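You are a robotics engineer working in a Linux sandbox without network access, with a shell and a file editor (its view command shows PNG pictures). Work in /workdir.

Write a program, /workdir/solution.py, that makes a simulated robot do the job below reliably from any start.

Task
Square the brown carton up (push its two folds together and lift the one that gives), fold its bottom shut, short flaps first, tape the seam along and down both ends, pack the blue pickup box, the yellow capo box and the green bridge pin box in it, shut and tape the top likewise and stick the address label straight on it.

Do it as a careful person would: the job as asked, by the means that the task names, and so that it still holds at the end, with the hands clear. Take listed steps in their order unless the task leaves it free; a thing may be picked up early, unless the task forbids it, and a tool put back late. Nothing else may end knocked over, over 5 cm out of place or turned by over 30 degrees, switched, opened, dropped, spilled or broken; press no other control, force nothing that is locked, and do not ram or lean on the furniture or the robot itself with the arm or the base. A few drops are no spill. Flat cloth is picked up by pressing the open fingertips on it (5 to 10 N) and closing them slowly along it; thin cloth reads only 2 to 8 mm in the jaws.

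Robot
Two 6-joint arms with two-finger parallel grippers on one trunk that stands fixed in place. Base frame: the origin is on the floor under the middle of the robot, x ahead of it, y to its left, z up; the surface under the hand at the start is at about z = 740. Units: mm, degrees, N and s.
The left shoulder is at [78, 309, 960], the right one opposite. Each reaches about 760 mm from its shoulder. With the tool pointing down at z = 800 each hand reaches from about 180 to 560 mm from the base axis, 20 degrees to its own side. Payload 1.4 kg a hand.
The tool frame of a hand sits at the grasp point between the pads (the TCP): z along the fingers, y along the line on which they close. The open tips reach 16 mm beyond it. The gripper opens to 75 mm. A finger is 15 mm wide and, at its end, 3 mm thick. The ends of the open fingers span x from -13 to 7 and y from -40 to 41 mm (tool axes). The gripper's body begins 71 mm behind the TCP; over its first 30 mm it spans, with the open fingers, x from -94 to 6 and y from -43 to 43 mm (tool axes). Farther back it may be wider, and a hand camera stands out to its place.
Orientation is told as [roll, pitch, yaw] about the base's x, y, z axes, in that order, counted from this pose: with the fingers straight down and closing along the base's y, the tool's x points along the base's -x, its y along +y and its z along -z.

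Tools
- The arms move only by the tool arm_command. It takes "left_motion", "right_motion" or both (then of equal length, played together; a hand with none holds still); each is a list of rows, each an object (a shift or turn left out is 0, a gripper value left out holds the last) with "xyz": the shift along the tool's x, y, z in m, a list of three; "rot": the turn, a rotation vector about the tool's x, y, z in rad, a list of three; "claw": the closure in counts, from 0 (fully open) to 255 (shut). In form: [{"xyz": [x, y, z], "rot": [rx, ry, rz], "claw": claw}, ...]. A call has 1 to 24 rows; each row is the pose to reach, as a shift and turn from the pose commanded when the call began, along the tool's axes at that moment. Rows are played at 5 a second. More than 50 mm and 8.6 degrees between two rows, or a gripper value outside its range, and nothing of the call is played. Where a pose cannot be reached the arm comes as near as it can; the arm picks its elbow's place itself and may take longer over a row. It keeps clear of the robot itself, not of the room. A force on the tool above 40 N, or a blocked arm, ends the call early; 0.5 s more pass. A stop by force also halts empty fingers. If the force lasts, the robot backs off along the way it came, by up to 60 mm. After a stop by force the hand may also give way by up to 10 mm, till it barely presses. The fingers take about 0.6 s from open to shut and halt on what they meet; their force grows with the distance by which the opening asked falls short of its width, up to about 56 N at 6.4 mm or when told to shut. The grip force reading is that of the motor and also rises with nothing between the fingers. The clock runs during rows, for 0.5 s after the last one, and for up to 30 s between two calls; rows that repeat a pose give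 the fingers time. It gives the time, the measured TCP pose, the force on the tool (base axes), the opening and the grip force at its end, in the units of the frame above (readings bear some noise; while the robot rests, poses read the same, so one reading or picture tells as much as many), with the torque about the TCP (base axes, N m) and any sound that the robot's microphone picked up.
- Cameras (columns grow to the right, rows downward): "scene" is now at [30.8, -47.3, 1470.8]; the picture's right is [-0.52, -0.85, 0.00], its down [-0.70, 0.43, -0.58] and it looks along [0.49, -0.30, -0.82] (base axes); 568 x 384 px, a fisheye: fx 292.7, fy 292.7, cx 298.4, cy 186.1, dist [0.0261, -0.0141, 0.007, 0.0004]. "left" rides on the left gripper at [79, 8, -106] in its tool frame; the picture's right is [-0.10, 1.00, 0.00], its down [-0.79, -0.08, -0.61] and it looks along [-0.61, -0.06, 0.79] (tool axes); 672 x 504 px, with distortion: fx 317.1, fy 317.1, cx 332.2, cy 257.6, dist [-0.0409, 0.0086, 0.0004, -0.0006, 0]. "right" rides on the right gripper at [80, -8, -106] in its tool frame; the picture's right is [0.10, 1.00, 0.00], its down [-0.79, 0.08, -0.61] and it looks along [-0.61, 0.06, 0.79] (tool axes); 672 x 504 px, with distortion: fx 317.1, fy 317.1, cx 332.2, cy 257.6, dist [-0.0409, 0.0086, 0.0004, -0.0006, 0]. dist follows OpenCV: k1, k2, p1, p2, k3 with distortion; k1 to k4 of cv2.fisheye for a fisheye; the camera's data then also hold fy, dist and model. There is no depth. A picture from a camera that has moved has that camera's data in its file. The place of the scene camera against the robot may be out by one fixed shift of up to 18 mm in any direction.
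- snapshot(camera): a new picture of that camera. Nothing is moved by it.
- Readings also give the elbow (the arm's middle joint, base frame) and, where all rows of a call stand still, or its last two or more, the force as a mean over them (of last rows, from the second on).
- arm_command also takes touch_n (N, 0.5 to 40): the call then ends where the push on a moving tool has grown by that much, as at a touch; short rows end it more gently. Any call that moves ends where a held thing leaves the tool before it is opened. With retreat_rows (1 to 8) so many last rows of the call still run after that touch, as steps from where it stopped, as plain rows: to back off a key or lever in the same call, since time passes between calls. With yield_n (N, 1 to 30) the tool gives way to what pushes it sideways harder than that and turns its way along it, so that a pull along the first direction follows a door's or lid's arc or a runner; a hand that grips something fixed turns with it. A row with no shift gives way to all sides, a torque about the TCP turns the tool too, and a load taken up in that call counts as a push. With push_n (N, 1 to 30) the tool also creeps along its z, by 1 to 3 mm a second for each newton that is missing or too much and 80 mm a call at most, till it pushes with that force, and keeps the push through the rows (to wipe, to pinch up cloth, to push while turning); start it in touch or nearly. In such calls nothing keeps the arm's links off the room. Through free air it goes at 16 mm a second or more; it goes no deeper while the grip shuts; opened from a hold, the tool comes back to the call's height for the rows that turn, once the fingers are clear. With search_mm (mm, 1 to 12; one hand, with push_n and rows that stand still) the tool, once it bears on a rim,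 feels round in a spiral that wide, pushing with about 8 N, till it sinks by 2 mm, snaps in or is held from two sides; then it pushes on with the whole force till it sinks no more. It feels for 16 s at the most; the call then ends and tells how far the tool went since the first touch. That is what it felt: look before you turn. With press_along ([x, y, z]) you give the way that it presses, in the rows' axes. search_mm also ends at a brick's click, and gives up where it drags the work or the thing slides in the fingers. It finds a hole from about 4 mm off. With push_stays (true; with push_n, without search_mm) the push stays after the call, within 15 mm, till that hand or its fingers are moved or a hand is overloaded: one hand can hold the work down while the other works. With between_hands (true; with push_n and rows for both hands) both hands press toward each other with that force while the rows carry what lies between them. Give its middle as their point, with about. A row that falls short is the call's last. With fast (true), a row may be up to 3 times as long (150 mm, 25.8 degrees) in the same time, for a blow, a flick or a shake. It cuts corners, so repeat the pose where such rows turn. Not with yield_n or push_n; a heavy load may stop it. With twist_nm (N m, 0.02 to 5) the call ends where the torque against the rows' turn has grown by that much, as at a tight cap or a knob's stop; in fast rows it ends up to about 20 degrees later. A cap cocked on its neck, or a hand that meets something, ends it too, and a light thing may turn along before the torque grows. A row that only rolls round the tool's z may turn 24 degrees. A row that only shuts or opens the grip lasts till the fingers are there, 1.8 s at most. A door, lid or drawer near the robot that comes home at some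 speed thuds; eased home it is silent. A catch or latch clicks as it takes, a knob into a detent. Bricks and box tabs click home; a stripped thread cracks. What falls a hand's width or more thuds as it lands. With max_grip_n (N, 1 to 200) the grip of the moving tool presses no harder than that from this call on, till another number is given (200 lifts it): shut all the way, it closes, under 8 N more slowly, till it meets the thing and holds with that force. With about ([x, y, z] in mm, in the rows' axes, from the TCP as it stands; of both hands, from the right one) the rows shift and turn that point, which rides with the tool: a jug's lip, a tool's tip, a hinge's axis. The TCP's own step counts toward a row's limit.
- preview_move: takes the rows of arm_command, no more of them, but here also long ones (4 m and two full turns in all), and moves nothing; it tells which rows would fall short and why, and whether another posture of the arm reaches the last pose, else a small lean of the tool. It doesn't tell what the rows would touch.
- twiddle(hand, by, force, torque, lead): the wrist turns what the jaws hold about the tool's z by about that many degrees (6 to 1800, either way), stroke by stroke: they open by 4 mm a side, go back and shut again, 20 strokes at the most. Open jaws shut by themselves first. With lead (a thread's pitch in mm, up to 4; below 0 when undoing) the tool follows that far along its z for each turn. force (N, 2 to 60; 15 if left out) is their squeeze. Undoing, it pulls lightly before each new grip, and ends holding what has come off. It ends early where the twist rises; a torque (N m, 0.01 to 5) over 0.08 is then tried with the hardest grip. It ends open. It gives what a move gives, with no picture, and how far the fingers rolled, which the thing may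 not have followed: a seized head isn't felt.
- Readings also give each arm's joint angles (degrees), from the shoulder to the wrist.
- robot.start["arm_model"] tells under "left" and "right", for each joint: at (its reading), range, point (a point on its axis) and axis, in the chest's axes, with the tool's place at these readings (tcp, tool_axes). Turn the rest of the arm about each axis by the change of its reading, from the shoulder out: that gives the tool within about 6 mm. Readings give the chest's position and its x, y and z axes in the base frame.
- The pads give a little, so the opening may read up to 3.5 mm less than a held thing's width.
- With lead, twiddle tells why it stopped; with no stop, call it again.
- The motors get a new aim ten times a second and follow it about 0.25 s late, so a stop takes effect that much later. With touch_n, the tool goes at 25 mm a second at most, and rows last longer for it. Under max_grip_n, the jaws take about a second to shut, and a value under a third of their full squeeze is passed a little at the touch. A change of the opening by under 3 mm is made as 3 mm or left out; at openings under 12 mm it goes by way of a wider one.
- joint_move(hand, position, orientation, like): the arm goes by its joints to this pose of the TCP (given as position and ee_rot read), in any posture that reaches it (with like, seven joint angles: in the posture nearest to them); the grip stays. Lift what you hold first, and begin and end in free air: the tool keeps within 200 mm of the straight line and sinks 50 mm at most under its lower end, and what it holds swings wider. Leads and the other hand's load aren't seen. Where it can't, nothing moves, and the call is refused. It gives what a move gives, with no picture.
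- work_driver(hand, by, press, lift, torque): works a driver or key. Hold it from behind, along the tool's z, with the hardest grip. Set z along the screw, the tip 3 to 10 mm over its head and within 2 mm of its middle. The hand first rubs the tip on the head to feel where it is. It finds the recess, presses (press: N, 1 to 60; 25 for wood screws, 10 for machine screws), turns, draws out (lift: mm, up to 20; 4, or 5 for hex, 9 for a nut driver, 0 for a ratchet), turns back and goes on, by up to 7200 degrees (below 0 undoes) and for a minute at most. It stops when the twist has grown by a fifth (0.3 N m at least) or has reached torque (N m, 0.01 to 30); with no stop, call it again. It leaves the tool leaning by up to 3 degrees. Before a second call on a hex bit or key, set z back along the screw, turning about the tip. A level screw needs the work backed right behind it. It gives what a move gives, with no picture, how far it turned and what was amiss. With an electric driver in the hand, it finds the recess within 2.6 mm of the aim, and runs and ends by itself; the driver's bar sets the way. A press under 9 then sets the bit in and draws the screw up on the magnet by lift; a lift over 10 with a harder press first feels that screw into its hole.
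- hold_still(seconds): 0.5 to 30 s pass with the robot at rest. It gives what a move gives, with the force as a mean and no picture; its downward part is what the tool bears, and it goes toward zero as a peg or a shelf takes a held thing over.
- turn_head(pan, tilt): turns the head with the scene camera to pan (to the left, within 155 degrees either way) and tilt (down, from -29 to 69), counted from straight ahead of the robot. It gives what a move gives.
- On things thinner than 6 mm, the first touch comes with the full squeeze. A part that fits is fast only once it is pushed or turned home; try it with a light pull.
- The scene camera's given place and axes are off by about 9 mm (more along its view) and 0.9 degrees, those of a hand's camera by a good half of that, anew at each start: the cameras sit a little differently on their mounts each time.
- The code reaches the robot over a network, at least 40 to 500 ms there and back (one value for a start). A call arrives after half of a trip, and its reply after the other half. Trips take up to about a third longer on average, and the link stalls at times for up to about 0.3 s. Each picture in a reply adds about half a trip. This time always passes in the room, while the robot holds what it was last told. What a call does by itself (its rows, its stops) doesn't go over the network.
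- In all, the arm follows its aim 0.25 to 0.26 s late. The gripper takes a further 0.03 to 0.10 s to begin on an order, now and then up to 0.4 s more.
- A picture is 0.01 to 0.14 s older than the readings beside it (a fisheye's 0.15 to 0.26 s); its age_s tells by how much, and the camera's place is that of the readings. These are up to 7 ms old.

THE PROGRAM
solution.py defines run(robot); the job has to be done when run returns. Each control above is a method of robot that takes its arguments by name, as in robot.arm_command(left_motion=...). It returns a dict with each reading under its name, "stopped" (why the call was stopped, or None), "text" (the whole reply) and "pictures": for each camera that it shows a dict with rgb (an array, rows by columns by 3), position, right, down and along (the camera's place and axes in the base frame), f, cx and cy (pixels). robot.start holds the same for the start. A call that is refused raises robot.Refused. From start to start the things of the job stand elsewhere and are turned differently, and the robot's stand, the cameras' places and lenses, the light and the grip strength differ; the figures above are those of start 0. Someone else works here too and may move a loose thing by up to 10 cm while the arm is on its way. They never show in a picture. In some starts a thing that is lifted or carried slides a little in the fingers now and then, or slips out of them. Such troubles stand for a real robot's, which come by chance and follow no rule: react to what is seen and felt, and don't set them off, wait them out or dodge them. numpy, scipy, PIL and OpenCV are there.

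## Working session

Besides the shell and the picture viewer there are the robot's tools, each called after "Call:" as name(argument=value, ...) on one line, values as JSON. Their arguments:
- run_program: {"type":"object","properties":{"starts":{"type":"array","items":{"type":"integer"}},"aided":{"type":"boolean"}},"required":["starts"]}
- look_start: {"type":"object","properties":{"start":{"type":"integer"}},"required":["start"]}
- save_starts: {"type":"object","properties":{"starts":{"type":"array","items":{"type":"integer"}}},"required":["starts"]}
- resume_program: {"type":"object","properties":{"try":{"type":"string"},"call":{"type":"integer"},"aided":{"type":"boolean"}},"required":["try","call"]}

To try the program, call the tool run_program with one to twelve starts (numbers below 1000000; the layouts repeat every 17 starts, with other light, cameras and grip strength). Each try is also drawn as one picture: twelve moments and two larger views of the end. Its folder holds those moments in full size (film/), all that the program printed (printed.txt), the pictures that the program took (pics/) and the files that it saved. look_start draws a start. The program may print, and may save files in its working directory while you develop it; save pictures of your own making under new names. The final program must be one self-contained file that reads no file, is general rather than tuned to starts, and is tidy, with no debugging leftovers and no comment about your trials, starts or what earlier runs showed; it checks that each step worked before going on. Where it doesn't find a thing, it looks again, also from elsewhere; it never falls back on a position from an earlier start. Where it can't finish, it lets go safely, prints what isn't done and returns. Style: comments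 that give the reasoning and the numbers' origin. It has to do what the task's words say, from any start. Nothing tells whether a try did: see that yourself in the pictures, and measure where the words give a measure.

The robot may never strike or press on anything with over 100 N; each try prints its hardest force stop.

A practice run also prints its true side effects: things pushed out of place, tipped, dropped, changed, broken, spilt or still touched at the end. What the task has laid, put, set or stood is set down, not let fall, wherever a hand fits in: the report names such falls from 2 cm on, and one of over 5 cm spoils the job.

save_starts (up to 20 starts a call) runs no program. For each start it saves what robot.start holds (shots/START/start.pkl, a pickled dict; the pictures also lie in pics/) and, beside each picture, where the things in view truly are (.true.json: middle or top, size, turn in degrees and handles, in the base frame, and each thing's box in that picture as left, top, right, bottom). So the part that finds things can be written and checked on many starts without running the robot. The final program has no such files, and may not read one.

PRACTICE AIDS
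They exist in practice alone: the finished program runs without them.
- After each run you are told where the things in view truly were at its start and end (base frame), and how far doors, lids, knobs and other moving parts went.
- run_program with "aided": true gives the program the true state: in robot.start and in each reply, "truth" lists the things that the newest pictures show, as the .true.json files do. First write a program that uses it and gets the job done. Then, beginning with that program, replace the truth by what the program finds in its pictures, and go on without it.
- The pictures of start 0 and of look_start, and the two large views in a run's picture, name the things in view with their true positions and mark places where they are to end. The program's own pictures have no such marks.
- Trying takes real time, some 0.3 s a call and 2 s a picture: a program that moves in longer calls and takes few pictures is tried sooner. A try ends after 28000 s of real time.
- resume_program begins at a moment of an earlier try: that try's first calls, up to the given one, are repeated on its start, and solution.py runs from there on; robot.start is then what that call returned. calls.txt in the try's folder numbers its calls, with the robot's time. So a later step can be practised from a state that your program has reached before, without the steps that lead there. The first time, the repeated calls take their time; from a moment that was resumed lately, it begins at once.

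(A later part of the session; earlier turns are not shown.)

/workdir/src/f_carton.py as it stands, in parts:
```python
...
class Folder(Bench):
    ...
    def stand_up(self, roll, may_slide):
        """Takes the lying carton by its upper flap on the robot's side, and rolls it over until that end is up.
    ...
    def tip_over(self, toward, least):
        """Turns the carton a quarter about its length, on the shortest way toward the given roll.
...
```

```bash
cd /workdir && sed -n '/== .*pack the blue pickup box #1/,/== .*make room/p' runs/106_start62/log.txt | grep -vE "^(route|box|carton|label|gun) " | cut -c1-200 | head -40; grep -E "^(41[5-8]|44[1-5]) " runs/106_start62/trace.txt | cut -c1-150; grep -E "choose brace|^== 268" runs/107_start55/log.txt; grep -E "^34[0-9] " runs/107_start55/trace.txt | cut -c1-230 | sed -n '3,8p'; sed -n '/^class Shape/,/^def ease/p' src/c_plan.py
```

```text
== 410 pack the blue pickup box #1 (661 s)
choose pack the blue pickup box -0.0 [3, 1, 4] station 0/4 room 41 q[20 33 109 33 90 -77] gap -4 to 14 [405 -112 877] by [-82 33 -82 14]
   414 blue pickup box  err [-2 1 0]
418 TEXT ["right hand out of reach, approached as far as the arm can: row 2 (row 2: the arm would meet the robot's body; short by 4.0 mm and 0.0 degrees)"]
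418 TROUBLE an arm fell short
pinned left [-2.6 -0.8  3.2] [ 0.3  0.4 -0.3]
pinned right [ 0.6  0.3 -0.5] [ 0.1  0.1 -0.1]
   436 watch [420 -223 793] y-82 r90 sq87 FB90 RB90 BB90 LB90 | err [1 1 0] [0 0 0] sq-0 
== 436 pack the blue pickup box #2 (691 s)
choose pack the blue pickup box -0.05 [3, -1, 4] station 0/4 room 30 q[5 31 111 32 89 88] gap -4 to 10 [435 -333 877] by [-82 33 -82 14]
   440 blue pickup box  err [-2 1 0]
445 TEXT ["right hand out of reach, approached as far as the arm can: row 3 (row 3: the arm would meet the robot's body; short by 14.0 mm and 0.0 degrees)"]
445 TROUBLE an arm fell short
pinned left [-2.9 -2.1  1.7] [ 0.6  0.5 -0.4]
pinned right [ 0.8 -0.8 -2.4] [ 0.   0.1 -0.2]
   463 watch [420 -223 793] y-82 r90 sq87 FB90 RB90 BB90 LB90 | err [1 1 0] [0 0 0] sq-0 
== 463 pack the blue pickup box #3 (722 s)
choose pack the blue pickup box -0.03 [3, 1, 4] station 0/4 room 41 q[20 33 109 33 90 -77] gap -4 to 14 [404 -112 877] by [-82 33 -82 14]
   467 blue pickup box  err [-2 1 0]
seize blue pickup box 51.7 26.4
recheck 0.79 [-0.1 -0.3 -0.4]
   479 close [419 -223 792] y-82 r90 sq87 FB90 RB90 BB90 LB90 | err [1 0 0] [0 0 0] sq-0 
above [-0.1 -1.   0.7]
down [-0.5 -1.1  0.6]
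recheck 0.92 [-1.  -0.6  1.6]
   492 close [418 -224 794] y-82 r90 sq88 FB90 RB90 BB90 LB90 | err [0 0 1] [0 0 0] sq0 
   492 blue pickup box  err [0 0 -1] in carton [-1 -29 -4] yaw 180 tilt 0 age 0
   497 watch [420 -223 793] y-82 r90 sq87 FB90 RB90 BB90 LB90 | err [1 1 1] [0 0 0] sq0 
== 497 make room #1 (762 s)
415 r tip [253 84 818] err [1 0 1] 0d want [0 0 0] F [0 0 0] read [0 -1 0] w66 lag5 |
416 r tip [253 84 818] err [1 0 1] 0d want [0 0 0] F [0 0 0] read [-1 -1 0] w66 lag5 |
417 r tip [253 84 818] err [0 1 0] 0d want [0 0 0] F [0 0 0] read [0 0 0] w66 lag3 |
418 r tip [253 84 763] err [0 0 36] 0d want [0 0 0] F [0 0 0] read [-1 -1 1] w66 lag8 |
441 r tip [253 84 818] err [1 1 2] 1d want [0 0 0] F [0 0 0] read [-1 -1 0] w66 lag4 |
442 r tip [253 84 818] err [1 1 2] 1d want [0 0 0] F [0 0 0] read [0 -1 0] w66 lag4 |
443 r tip [253 84 818] err [0 1 0] 0d want [0 0 0] F [0 0 0] read [0 2 0] w66 lag6 |
444 r tip [253 84 818] err [1 0 -1] 0d want [0 0 0] F [0 0 0] read [1 1 1] w66 lag2 |
445 r tip [253 84 763] err [0 -2 36] 0d want [0 0 0] F [0 0 -1] read [0 0 1] w66 lag12 |
== 268 tape the bottom #1 (543 s)
choose brace 1.0 (50, 66, 54, -40, -90)
choose brace 1.0 (50, 66, 54, -40, -90)
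343 r tip [311 -4 1052] err [0 -6 6] 2d want [0 0 0] F [3 2 -2] read [-1 -3 -4] w22 lag14 |
344 r tip [311 -4 1052] err [2 -5 4] 2d want [0 0 0] F [1 1 -1] read [-2 -6 -3] w22 lag18 |
345 r tip [311 -4 1052] err [2 -3 4] 2d want [0 0 0] F [0 0 -1] read [-3 -7 -4] w22 lag17 |
346 r tip [311 -4 1052] err [2 -2 4] 2d want [0 0 0] F [0 0 0] read [-2 -8 -4] w22 lag19 |
347 r tip [311 -4 1052] err [1 -2 4] 2d want [0 0 0] F [0 1 -1] read [1 -6 -3] w22 lag18 |
348 r tip [314 -9 1052] err [3 -1 6] 1d want [1 -2 0] F [-3 -3 0] read [-2 -3 -2] w22 lag3 |
class Shape:
    """An arm with its hand at one opening and what it carries (balls in the tool frame)."""

    def __init__(self, arm, width, load=None):
        self.arm, self.balls = arm, hand_shape(width)
        # The fingertips may touch; farther back, more room is wanted, up to 12 mm.
        self.want = np.clip(0.2 * (TIP - self.balls[:, 2]) - 3, -3, 12)
        if load is not None:
            self.balls, self.want = np.vstack([self.balls, load]), np.r_[self.want, np.zeros(len(load))]
        self.want = np.r_[self.want, [5] * 11]      # for the wrist and the forearm

    def spheres(self, pose, as_told=False):
        """Middles and radii of the balls of the hand, its load, the wrist and the forearm, and their room to the other arm.

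        as_told gives them as the robot itself reckons them: at the commanded pose, and uncalibrated. It keeps
        its wrists and forearms 4 cm from the other arm. A true forearm is that much wider than its tube, too.
        """
        q = self.arm.joints_for(pose)
        if as_told:
            joints, along, pose = self.arm.chain(q + self.arm.wind_up(pose, q))
        else:
            joints, along, _ = self.arm.chain(q + self.arm.offset)
            joints = joints + self.arm.shift
        elbow, wrist, swivel = joints[2:5]
        back = -self.arm.side * along[4]        # the side on which the swivel's motor stands out
        tube = turn(atan2d(FOREARM[2], FOREARM[0]) * along[3]) @ unit(wrist - elbow)
        limb = np.array([[*swivel, 36], [*swivel + 45 * back, 36], [*swivel + 72 * back, 38], [*wrist, 40],
                         [*(wrist + swivel) / 2 + 25 * back, 36], [*wrist - 45 * tube, 35],
                         *([*wrist - mm * tube, 35] for mm in (90, 135, 180, 225)), [*elbow, 44]])
        return (np.vstack([pose.p + self.balls[:, :3] @ pose.R.T, limb[:, :3]]), np.r_[self.balls[:, 3], limb[:, 3]],
                np.repeat((-np.inf, 40, 40) if as_told else (6, 6, 48), (len(self.balls), 6, 5)))


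class Obstacles:
    """Blocks to keep clear of, and the other arm: its shape, followed by one or more poses."""

    def __init__(self, blocks, other=None):
        self.p, self.R, self.half = stacked(ROOM + list(blocks))
        self.other = other and {told: [np.concatenate(part) for part in zip(*(other[0].spheres(pose, told) for pose in other[1:]))]
                                for told in (False, True)}

    def gaps(self, points, which=slice(None)):
        """How far each point is from each block (the table comes first); below 0 within."""
        out = abs((points - self.p[which, None]) @ self.R[which]) - self.half[which, None]
        return np.linalg.norm(np.maximum(out, 0), axis=2) + np.minimum(out.max(2), 0)

    def spare(self, shape, pose):
        """Millimetres of room beyond what is wanted, where it is least."""
        def to_other(points, radii, room, as_told):
            if not self.other:
                return np.inf
            middles, sizes, its_room = self.other[as_told]
            return (cdist(points, middles) - sizes - np.maximum(room[:, None], its_room)).min(1) - radii

        true, told = shape.spheres(pose), shape.spheres(pose, True)
        gap = np.minimum(self.gaps(true[0]).min(0) - true[1], to_other(*true, False)) - shape.want
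        # The robot itself keeps its commanded poses off its deck, the camera and the fingers by wider margins.
        # As it breaks off a move that comes nearer, a lack of that room counts threefold.
        deck = (self.gaps(told[0], slice(1, 2))[0] - told[1] - np.select([told[1] == LENS, told[1] == 0], [28, 19], 13)).min()
        return min(gap.min(), deck, 3 * deck, np.min(to_other(*told, True)))


def room_between(some, others):
    """The least distance between two sets of blocks, as far as their skin points tell."""
    return min(Obstacles(a).gaps(np.vstack([block.skin() for block in b]), slice(len(ROOM), None)).min()
               for a, b in ((some, others), (others, some)))


def ease(shape, stations, at_least=-np.inf):
```

```bash
cd /workdir; ls; wc -l src/*.py; cat dev/b.py
```

```text
bak
dev
pics
runs
shots
solution.py
src
src_old
start0
tmp
   374 src/a_core.py
   290 src/b_view.py
   180 src/c_plan.py
   165 src/c_sight.py
    99 src/d_carton.py
    57 src/d_gun.py
   232 src/d_things.py
   280 src/e_bench.py
   465 src/f_carton.py
   379 src/g_tape.py
   291 src/h_pack.py
   181 src/i_run.py
  2993 total
# b.py [run call] [< experiment] : build solution.py from src/*.py + dev hooks + the experiment on stdin (default: the whole job)
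import sys,pickle,glob,base64
lib=''.join(open(f).read() for f in sorted(glob.glob('/workdir/src/*.py')))+open('/workdir/dev/devlib.py').read()
if len(sys.argv)>2:
    h=pickle.load(open(glob.glob(f'/workdir/runs/{sys.argv[1]}/states.pkl')[0],'rb')); n=int(sys.argv[2])
    lib=lib.replace('RESUME = None',f'RESUME = ({n}, {base64.b64encode(h[n][1])!r})')
exp='' if sys.stdin.isatty() else sys.stdin.read()
open('/workdir/solution.py','w').write(lib+(exp or 'def run(robot): dev_run(robot)\n'))
```

```bash
cd /workdir
cp -r src bak/src_111; cat src/c_plan.py
```

```text
# ------------------------------------------------------ keeping clear of things

class Block:
    """A box-shaped piece of the room."""

    def __init__(self, centre, R, size):
        self.p, self.R, self.half = np.array(centre, float), R, np.array(size, float) / 2

    def at(self, x=0.0, y=0.0, z=0.0):
        return self.p + self.R @ [x, y, z]

    def skin(self):
        """Its corners, and the middles of its edges and faces."""
        return self.p + (np.sign(BALL) * self.half) @ self.R.T


ROOM = [Block([600, 0, TABLE - 200], np.eye(3), [2000, 3000, 400]),     # the table's plane
        Block([20, 0, 790], np.eye(3), [254, 760, 204]),                # the deck that bears the arms
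        Block([0, 0, 1000], np.eye(3), [90, 150, 1000])]                # the head's mast
DECK = ROOM[1]
LENS = 20       # the radius of a hand's camera


def hand_shape(width):
    """Balls (x, y, z, radius) in the tool frame that stand for the fingers, palm, motor and camera."""
    balls = []
    for side in (1, -1):
        end, root = finger_points(width, side).reshape(2, 4, 3)
        for t in (0, 0.15, 0.33, 0.55, 0.78, 1):
            corners = end + t * (root - end)
            balls += [[*p, 0] for p in corners]
            if t > 0.3:
                balls += [[*(corners[0] + corners[2]) / 2, 0], [*(corners[1] + corners[3]) / 2, 0]]
    balls += [[x, y, -82, 14] for x in (-82, -44, -6) for y in (-33, 0, 33)]
    balls += [[-44, 0, z, 34] for z in (-115, -140)] + [[5, 0, -140, 10], [30, 0, -132, 10], [55, 0, -124, 10], [84, 0, -116, LENS]]
    return np.array(balls, float)


class Shape:
    """An arm with its hand at one opening and what it carries (balls in the tool frame)."""

    def __init__(self, arm, width, load=None):
        self.arm, self.balls = arm, hand_shape(width)
        # The fingertips may touch; farther back, more room is wanted, up to 12 mm.
        self.want = np.clip(0.2 * (TIP - self.balls[:, 2]) - 3, -3, 12)
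        if load is not None:
            self.balls, self.want = np.vstack([self.balls, load]), np.r_[self.want, np.zeros(len(load))]
        self.want = np.r_[self.want, [5] * 11]      # for the wrist and the forearm

    def spheres(self, pose, as_told=False):
        """Middles and radii of the balls of the hand, its load, the wrist and the forearm, and their room to the other arm.

        as_told gives them as the robot itself reckons them: at the commanded pose, and uncalibrated. It keeps
        its wrists and forearms 4 cm from the other arm. A true forearm is that much wider than its tube, too.
        """
        q = self.arm.joints_for(pose)
        if as_told:
            joints, along, pose = self.arm.chain(q + self.arm.wind_up(pose, q))
        else:
            joints, along, _ = self.arm.chain(q + self.arm.offset)
            joints = joints + self.arm.shift
        elbow, wrist, swivel = joints[2:5]
        back = -self.arm.side * along[4]        # the side on which the swivel's motor stands out
        tube = turn(atan2d(FOREARM[2], FOREARM[0]) * along[3]) @ unit(wrist - elbow)
        limb = np.array([[*swivel, 36], [*swivel + 45 * back, 36], [*swivel + 72 * back, 38], [*wrist, 40],
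                         [*(wrist + swivel) / 2 + 25 * back, 36], [*wrist - 45 * tube, 35],
                         *([*wrist - mm * tube, 35] for mm in (90, 135, 180, 225)), [*elbow, 44]])
        return (np.vstack([pose.p + self.balls[:, :3] @ pose.R.T, limb[:, :3]]), np.r_[self.balls[:, 3], limb[:, 3]],
                np.repeat((-np.inf, 40, 40) if as_told else (6, 6, 48), (len(self.balls), 6, 5)))


class Obstacles:
    """Blocks to keep clear of, and the other arm: its shape, followed by one or more poses."""

    def __init__(self, blocks, other=None):
        self.p, self.R, self.half = stacked(ROOM + list(blocks))
        self.other = other and {told: [np.concatenate(part) for part in zip(*(other[0].spheres(pose, told) for pose in other[1:]))]
                                for told in (False, True)}

    def gaps(self, points, which=slice(None)):
        """How far each point is from each block (the table comes first); below 0 within."""
        out = abs((points - self.p[which, None]) @ self.R[which]) - self.half[which, None]
        return np.linalg.norm(np.maximum(out, 0), axis=2) + np.minimum(out.max(2), 0)

    def spare(self, shape, pose):
        """Millimetres of room beyond what is wanted, where it is least."""
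        def to_other(points, radii, room, as_told):
            if not self.other:
                return np.inf
            middles, sizes, its_room = self.other[as_told]
            return (cdist(points, middles) - sizes - np.maximum(room[:, None], its_room)).min(1) - radii

        true, told = shape.spheres(pose), shape.spheres(pose, True)
        gap = np.minimum(self.gaps(true[0]).min(0) - true[1], to_other(*true, False)) - shape.want
        # The robot itself keeps its commanded poses off its deck, the camera and the fingers by wider margins.
        # As it breaks off a move that comes nearer, a lack of that room counts threefold.
        deck = (self.gaps(told[0], slice(1, 2))[0] - told[1] - np.select([told[1] == LENS, told[1] == 0], [28, 19], 13)).min()
        return min(gap.min(), deck, 3 * deck, np.min(to_other(*told, True)))


def room_between(some, others):
    """The least distance between two sets of blocks, as far as their skin points tell."""
    return min(Obstacles(a).gaps(np.vstack([block.skin() for block in b]), slice(len(ROOM), None)).min()
               for a, b in ((some, others), (others, some)))


def ease(shape, stations, at_least=-np.inf):
    """How well an arm does at (pose, obstacles) stations: below 0 it can't, and 1 is ample."""
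    worst = 1.0
    for pose, obstacles in stations:
        room = shape.arm.room(pose)
        worst = min(worst, room / 12, room / 2)
        if worst > at_least:
            # Since the fingertips touch, 3 mm to spare is the most that a working pose can have.
            worst = min(worst, obstacles.spare(shape, pose) / 6 + 0.6)
        if worst <= at_least:
            break
    return worst


def easiest(options):
    """Of (cost, shape, stations, answer) options, the one whose ease less its cost is greatest: its ease and answer."""
    score, best = -np.inf, (-np.inf, None)
    for cost, shape, stations, answer in sorted(options, key=lambda option: option[0]):
        if 1 - cost <= score:
            break
        found = ease(shape, stations, score + cost)
        if found - cost > score:
            score, best = found - cost, (found, answer)
            DEV.best = shape, stations, answer  #dev
    return best


def best_of(options, what, least=-0.5):
    found, answer = easiest(options)
    DEV.chose(what, found, 0)  #dev
    if found < least:
        raise Unreachable(f"no way to {what}")
    return answer


def route(shape, obstacles, first, last, preferred=()):
    """Rows for a free way between two poses: the first clear one of the preferred lists of stops, else the shortest one found."""
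    arm, chance = shape.arm, np.random.default_rng(0)
    a, b = arm.joints_for(first), arm.joints_for(last)
    ends = [min(obstacles.spare(shape, pose), 14) - 1 for pose in (first, last)]

    def stop(end, t, wide):
        """A posture near one end, or on the way, and higher up."""
        pose = arm.pose_at(a + t * (b - a)) if end is None else end
        lift = chance.uniform(0, 1.5) * Z - chance.uniform(0, 1) * pose.R[:, 2] + chance.normal(0, 0.3, 3)
        q = arm.joints_for(pose.shifted(wide * lift))
        return np.clip(q + chance.normal(0, wide / 25, 6), JOINT_LOW + 8, JOINT_HIGH - 8)

    ways = [[a, b]]
    for wide in np.repeat([50, 90, 140, 200], 25):
        ways += [[a, stop(None, chance.uniform(0.2, 0.8), wide), b], [a, stop(first, 0, wide), stop(last, 1, wide), b]]
    ways.sort(key=lambda way: np.linalg.norm(np.diff(way, axis=0) * [2, 2, 2, 1, 1, 0.5], axis=1).sum())
    ways = [[a, *map(arm.joints_for, stops), b] for stops in preferred] + ways
    best, pace = (-np.inf, None), 0.7 if arm.weight else 1.0        # a heavy load goes gently
    for way in ways:
        poses = [first] + [Pose(at.p, at.R, last.force, last.moment) for at in map(arm.pose_at, way[1:-1])] + [last]
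        rows, worst = [row for p, q in zip(poses, poses[1:]) for row in arm.swing(p, q, pace)], 0.0
        for row in rows[len(rows) // 2:] + rows[:len(rows) // 2]:
            # Near its ends a way can't have more room than they have.
            want = min(14, *(end + (0.15 - min(end, 0) / 60) * np.linalg.norm(row.p - pose.p)
                             for end, pose in zip(ends, (first, last))))
            worst = min(worst, obstacles.spare(shape, row) - want)
            if worst <= best[0]:
                break
        if worst > best[0]:
            best = (worst, rows)
        if worst == 0:
            break
    DEV.note('route', arm.name, round(best[0], 1), len(best[1]), np.round(ends), [round(obstacles.spare(shape, r)) for r in best[1]] if min(ends) < -6 else '')  #dev
    if best[0] < -22:
        raise Trouble(f"no free way for the {arm.name} arm")
    return best[1]
```

```bash
cd /workdir; cat src/h_pack.py
```

```text
# ------------------------------------------------------ packing and labelling

# Each box's place: how far behind the seam it is set down, and how high above the table. The hand gets
# into the carton only near its middle, and the short flaps need 6 cm at each end to be bent over. So
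# the blue box is then shoved to the near wall, and the green one goes on the yellow one.
BERTHS = {"blue pickup box": (4, 7), "yellow capo box": (16, 7), "green bridge pin box": (16, 35)}


def taking(box, pitch, roll, flip, along=0):
    """The pose at which a hand holds a box across its width, by its upper 13 mm, so far toward the camera's side."""
    return tip_at(box.at(-along * cosd(flip), z=box.half[2] - 13), box.R @ rot_z(flip) @ rpy(roll, pitch, 0))


def span(box, pitch, roll, flip, along=0):
    """The opening at which the jaws meet a box. Turned against it, they do so with their heels, which slope at 43 degrees."""
    heel = min(7.5 + 13 * np.tan(np.radians(np.clip(43 + pitch, 0, 80))), box.half[0])
    return 2 * (box.half[1] + heel * abs(sind(flip))) / abs(cosd(flip))


def over(pose):
    """The place from which a hand comes down to a box: above it, and a little back along its fingers."""
    return pose.shifted(55 * unit(Z - pose.R[:, 2]))


def box_balls(box, tool):
    """Balls round a box, in the frame of the tool that holds it."""
    inner = np.array(list(itertools.product((-1, 0, 1), (-1, 1), (-1, 1)))) * (box.half - 8)
    return np.column_stack([(box.p + inner @ box.R.T - tool.p) @ tool.R, np.full(len(inner), 10)])


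def shows_inside(views, carton, name):
    """Whether a box's colour shows on a patch of the carton's floor as large as half of its smallest side."""
    cells = np.stack(np.mgrid[-105:106:5, -25:-24, -70:71:5], -1).reshape(-1, 3) @ carton.R.T + carton.middle
    area = max(25 * (view.sees(cells, carton.blocks()) * view.paint(name.split()[0], view.pixels(cells))).sum() for view in views)
    DEV.note('inside', name, round(area))  #dev
    return area > np.prod(BOXES[name][1:]) / 2


class Packer(Taper):
    """The steps with the boxes and the label."""

    def taking_ease(self, arm, box, how, around):
        take = taking(box, *how)
        return ease(self.shape(arm, min(span(box, *how) + 14, OPEN)), [(take, around), (over(take), around)], -1)

    def recheck_box(self, name, views):
        box = find_box(views, name, self.carton.blocks() + self.things([name]), self.boxes[name])
        if not box or np.linalg.norm(box.p - self.boxes[name].p) > 20 or abs(box.half - self.boxes[name].half).any():
            raise Trouble(f"the {name} is not where it was")
        self.boxes[name] = box
        DEV.watched(self, name)  #dev

    def pick(self, arm, name, how):
        width = span(self.boxes[name], *how)
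        self.approach(lambda: {arm: over(taking(self.boxes[name], *how))}, {arm: width + 14}, functools.partial(self.recheck_box, name))
        box = self.boxes[name]
        take = taking(box, *how)
        self.body.move({arm: take}, speed=60)
        self.seize(arm, name, 2 * box.half[1] - 6, width + 4, max_grip_n=30)
        del self.boxes[name]
        arm.load, self.carried = box_balls(box, take), (name, box, take)
        self.body.move({arm: over(take)}, speed=80)

    def put(self, arm, pose, up):
        """Sets down the box in a hand that is at pose + up, and goes back there."""
        body, (name, box, take) = self.body, self.carried
        body.move({arm: pose.shifted(up * 14 / up[2])}, speed=70)
        DEV.note('above', arm.pose.p - arm.goal.p)  #dev
        if arm.pose.apart(arm.goal)[0] > 14:
            body.move({arm: pose.shifted(up)}, speed=70)
            raise Trouble(f"something is in the way of the {name}")
        body.settle(arm, within=2)
        body.move({arm: pose.shifted(-2 * Z)}, speed=25)
        DEV.note('down', arm.pose.p - arm.goal.p)  #dev
        turned, arm.load = pose.R @ take.R.T, None
        self.boxes[name] = Block(pose.p + turned @ (box.p - take.p), rot_z(yaw_of(turned @ box.R)), 2 * box.half)
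        body.grip({arm: max(2 * box.half[1], arm.width + 3) + 7}, max_grip_n=200)
        body.move({arm: pose.shifted(up)}, speed=80)

    def draw_box_nearer(self, name):
        shift = self.draw_nearer(name, lambda: self.boxes[name], functools.partial(self.recheck_box, name))
        self.boxes[name].p += shift

    def relay(self, name, zone=()):
        """Moves a box to where the right hand can take it from straight above; or else just out of a zone."""
        box, around = self.boxes[name], self.around(without=[name])
        others = Obstacles([*self.things([name]), *self.carton.blocks(), *zone])

        def spots():
            grid = itertools.product(range(int(max(self.front + 55, 240)), 520, 20), range(-130, int(self.border) - 55, 20), range(0, 180, 30))
            for x, y, yaw in sorted(grid, key=lambda place: np.hypot(place[0] - 330, place[1])):
                spot = Block([x, y, box.p[2]], rot_z(yaw), 2 * box.half)
                if others.gaps(spot.skin())[1:].min() > 18:
                    handy = max(self.taking_ease(self.right, spot, (8, 0, flip, 12), around) for flip in (0, 180))
                    if handy > 0.6 or zone:
                        yield np.hypot(x - 330, y) / 300 + (1 - handy) / 4, spot

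        grasps, options = [], []
        # A hand that is rolled by more than 16 degrees misses the upper edge of the flattest box.
        for arm, pitch, roll, flip, twist in itertools.product(self.body.arms, range(-60, 61, 10), (0, 8, -8, 16, -16), (0, 180), (0, 14, -14, 26, -26)):
            how = (pitch, roll, flip + twist)
            found = self.taking_ease(arm, box, how, around) if span(box, *how) < OPEN - 8 else -1
            if found > -0.5:
                grasps.append((1 - found + abs(pitch) / 100 + abs(roll) / 25 + abs(twist) / 35, arm, how))
        DEV.note('grasps', [(round(g[0], 2), g[1].name, g[2]) for g in sorted(grasps, key=lambda g: g[0])[:2]])  #dev
        if min((grasp[0] for grasp in grasps), default=np.inf) > 1.3:      # none is both square to the box and well in reach
            with contextlib.suppress(Unreachable):
                return self.draw_box_nearer(name)
        places = list(itertools.islice(spots(), 40))
        for cost, arm, how in sorted(grasps, key=lambda grasp: grasp[0])[:30]:
            shape = self.shape(arm, span(box, *how) + 7)
            for (far, spot), turned in itertools.product(places, (0, 180)):
                put = taking(spot, how[0], 0, how[2] + turned)
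                options.append((cost + far, shape, [(put.shifted(up * Z), around) for up in (0, 55)], (arm, how, put)))
        arm, how, put = best_of(options, "move the " + name)
        DEV.note('dry', arm.name, how, put.p)  #dev
        self.pick(arm, name, how)
        self.travel({arm: put.shifted(55 * Z)})
        self.put(arm, put, 55 * Z)

    def contents(self):
        """The boxes in the carton."""
        carton = self.carton
        return {name: Block(carton.middle + carton.R @ box.p, carton.R @ box.R, 2 * box.half) for name, box in self.packed.items()}

    def behind_seam(self, box):
        """How far the middle of a box, and its farthest corner, lie behind the seam."""
        depths = (box.skin() - self.carton.middle) @ np.cross(self.carton.way, Z)
        return depths.mean(), depths.max()

    def over_carton(self):
        """The right hand's pose for looking into the carton, with the camera toward its right end."""
        return tip_at(self.carton.middle + 150 * Z, leaning(np.cross(self.carton.way, Z), 3, -self.carton.way))

    def look_inside(self, name, near):
        """Finds a box in the carton, and counts it as packed if it is there."""
        self.travel({self.right: self.over_carton()}, {self.right: 0}, exact=False)
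        views = self.glance(self.right)
        self.recheck_carton(views, False)
        carton, others = self.carton, [box for other, box in self.contents().items() if other != name]
        box = find_box(views, name, carton.blocks() + others, near, near.p[2] - near.half[2])
        self.packed.pop(name, None)
        if not box or (abs((box.p - carton.middle) @ carton.R) > [LONG / 2, TALL / 2, WIDE / 2]).any():
            box = near if shows_inside(views, carton, name) else None
        if box:
            self.packed[name] = Block((box.p - carton.middle) @ carton.R, carton.R.T @ box.R, 2 * box.half)
            self.boxes.pop(name, None)
        DEV.watched(self, name)  #dev

    def pack(self, name, choosy):
        """Sets a box down in the carton, lengthwise and midway between its ends; or first fetches it.

        The hand is nearly as long and as wide as the carton. Leaning a little toward the robot, it keeps
        its wrist off the far flap.
        """
        arm, box, (lane, floor) = self.right, self.boxes.get(name), BERTHS[name]
        if not box or (abs((box.p - self.carton.middle) @ self.carton.R) < [LONG / 2, TALL, WIDE / 2]).all():
            # It has slipped from the hand, maybe into the carton.
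            self.look_inside(name, box or Block(self.carton.middle - 30 * Z, axes(Z, self.carton.way), BOXES[name]))
            if name not in self.packed:
                raise Trouble(f"the {name} is not to be seen")
            return

        def berth(how, lean, sense, lane):
            """The hand's pose with the box in place, and the way up from there."""
            way, far, tilt = self.carton.way, np.cross(self.carton.way, Z), turn(-lean * self.carton.way)
            edge = self.carton.middle + (lane - box.half[1]) * far + (floor - FACE) * Z
            tilted = Block(edge + tilt @ (box.half[1] * far + box.half[2] * Z), tilt @ axes(Z, sense * way), 2 * box.half)
            return taking(tilted, *how), (TALL + FLAP + 25 - floor) * Z + (1.4 * lean - lane) * far

        shape, around, options = self.shape(arm, 2 * box.half[1] + 7), self.around(without=[name]), []
        inside = Obstacles([*self.carton.blocks(), *self.contents().values()])
        for pitch, flip, along in itertools.product((8, 0), (0, 180), (0, 3, -3)):
            how = (pitch, 0, flip, 2 * pitch - 4 + along)
            found = self.taking_ease(arm, box, how, around)
            for lean, sense, aside in itertools.product((3, 7, 11), (1, -1), (0, 4)) if found > (0.2 if choosy else -0.5) else ():
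                put, up = berth(how, lean, sense, lane + aside)
                options.append((lean / 100 + abs(along) / 50 + aside / 50 + (1 - found) / 2, shape,
                                [(put.shifted(t * up), inside) for t in (0, 1, 0.3, 0.6)], (how, lean, sense, lane + aside)))
        if not options:
            return self.relay(name)
        way = best_of(options, "pack the " + name, -0.25 if choosy else -1.2)
        self.pick(arm, name, way[0])
        self.approach(lambda: {arm: Pose.shifted(*berth(*way))}, None)
        self.put(arm, *berth(*way))
        self.look_inside(name, self.boxes[name])

    def shove(self, name):
        """Pushes a box in the carton against its near wall, and 4 mm on, for the arm's give."""
        body, arm, way = self.body, self.right, self.carton.way
        self.look_inside(name, self.contents()[name])
        if name not in self.packed:
            return
        box, far = self.contents()[name], np.cross(way, Z)
        middle, back = self.behind_seam(box)
        behind, end = min(back + 17, 52), 2 * box.half[1] - WIDE / 2 + 4

        def tips(w, up):
            lean = np.interp(w, (-10, 47), (3, 15))     # so the hand's body keeps to the middle
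            return tip_at(self.carton.middle + w * far + 4 * way + (box.p[2] + box.half[2] + up - self.carton.middle[2]) * Z, leaning(far, lean, -way))

        body.move({arm: [Pose(tips(0.45 * behind, 110).p, tips(0.45 * behind, 0).R), tips(behind, 15), tips(behind, -12)]}, speed=60)
        body.move({arm: [tips((behind + end) / 2, -12).pushing(-0.4 * far), tips(end, -12).pushing(-0.7 * far)]}, speed=40)
        body.settle(arm, within=3)
        body.move({arm: [tips(end + 8, 10), tips(0, 160)]}, speed=80)
        self.look_inside(name, Block(box.p + (box.half[1] - WIDE / 2 + 2 - middle) * far, box.R, 2 * box.half))

    # ---------------------------------------------------------------- the label

    def dab(self, s, up, force, lean, heading, spin):
        """The right hand's pose with its shut fingertips on the seam."""
        way = self.carton.way
        spot = self.carton.middle + s * way + (FACE + up) * Z
        return touching(spot, -Z, leaning(rot_z(heading) @ way, lean, -way) @ rot_z(spin)).pushing(-force * Z, spot)

    def dabbing(self, places, other=None):
        shape, around = self.shape(self.right, 0), self.around(other=other)
        return best_of([(abs(how[0] - 25) / 100 + abs(how[1]) / 200, shape, [(self.dab(*place, *how), around) for place in places], how)
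                        for how in itertools.product((15, 25, 35, 45), range(-90, 31, 30), range(-180, 180, 45))], "press the label on")

    def press(self, places, how):
        """Presses on the seam at each place in turn, and stays on the last; wiping would drag the carton along."""
        body, arm = self.body, self.right
        for k, s in enumerate(places):
            body.move({arm: [self.dab(s, 14, 0, *how) for s in places[max(k - 1, 0):k + 1]]}, speed=60)
            body.move({arm: [self.dab(s, 0, force, *how) for force in (0, 6)]}, speed=20)

    def stick_label(self):
        """Pulls the label off its feeder by the free end, and lays it along the seam, where the right hand presses it on."""
        body, left, right = self.body, self.left, self.right
        if not self.label:
            raise Trouble("the label is not to be seen")

        def pinch(spot, along, heading, dip, flip):
            """The left hand's pose on a label that runs along this way from the spot."""
            across = unit(np.cross(along, Z))
            R = np.column_stack([across, along, np.cross(across, along)]) @ rot_z(heading)
            return tip_at(spot, axes(cosd(dip) * R[:, 1] - sind(dip) * R[:, 2], flip * R[:, 0]))

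        def grasp(depth, up, *how):
            return pinch(self.label.at(y=depth - self.label.half[1], z=up), self.label.R[:, 1], *how)

        def lay(s, up, tilt, heading, dip, flip):
            """Off its feeder, the label lies in the plane of the jaws, however they dipped to take it."""
            way = self.carton.way
            return pinch(self.carton.middle + s * way + (FACE + up) * Z, -cosd(tilt) * way - sind(tilt) * Z, heading, 0, flip)

        def recheck(views):
            label = find_label(views, self.carton.blocks(), self.label)
            if not label or np.linalg.norm(label.p - self.label.p) > 20:
                raise Trouble("the label is not where it was")
            self.label = label
            DEV.watched(self, 'label')  #dev

        shape, around, options = self.shape(left, 26), self.around(without=["label"]), []
        for hold in itertools.product((0, 12, -12, 24, -24, 36, -36), (12, 20, 28), (1, -1)):
            options.append((abs(hold[0]) / 60 + hold[1] / 50, shape, [(grasp(*step, *hold), around) for step in ((14, 0), (-30, 0), (-75, 30))] +
                            [(lay(43, up, tilt, *hold), Obstacles([])) for up, tilt in ((10, 27), (110, 12))], hold))
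        hold = best_of(options, "take the label")
        how = self.dabbing(((-120, 70, 0), (-40, 0, 6), (0, 0, 6)), (self.shape(left, 26), lay(43, 12, 27, *hold), lay(43, 110, 12, *hold)))
        self.travel({right: self.dab(-120, 70, 0, *how)}, {right: 0})
        self.approach(lambda: {left: grasp(-30, 0, *hold)}, {left: 26}, recheck)
        body.move({left: grasp(14, 0, *hold)}, speed=40)
        body.settle(left)
        body.grip({left: 0})
        body.move({left: [grasp(depth, up, *hold) for depth, up in ((0, 4), (-30, 12), (-75, 30))]}, speed=30)
        # The label droops by 16 degrees from the jaws. They dip further as they sink, so that its free end touches first.
        left.load = np.array([[0, 0, TIP + 50, 30], [0, 0, TIP + 90, 45.0]])
        self.approach(lambda: {left: lay(43, 110, 12, *hold)}, None, lambda views: self.recheck_carton(views, False))
        left.load = None
        DEV.in_hand(self, 'label')  #dev
        for up, tilt in ((70, 15), (45, 20), (25, 24)):
            body.move({left: lay(43, up, tilt, *hold)}, speed=25)
            body.settle(left)
        body.move({left: lay(43, 13, 27, *hold)}, speed=15)
        body.move({right: self.dab(-40, 40, 0, *how)}, speed=60)
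        self.press((-40, -12), how)
        body.grip({left: 12})
        body.move({left: [lay(80, 16, 27, *hold), lay(130, 60, 27, *hold)]}, speed=25)
        body.move({right: [self.dab(-12, up, 0, *how) for up in (0, 60)]}, speed=60)

    def smooth_label(self):
        """Presses the label down along all of its length."""
        middle = (self.stuck.p - self.carton.middle) @ self.carton.way
        how = self.dabbing([(middle + s, up, force) for s in (-50, 50) for up, force in ((0, 6), (50, 0))])
        self.travel({self.right: self.dab(middle - 50, 50, 0, *how)}, {self.right: 0})
        self.press(middle + np.linspace(-50, 50, 6), how)
        self.body.move({self.right: [self.dab(middle + 50, up, 0, *how) for up in (0, 50)]}, speed=60)
        self.smoothed = True
```

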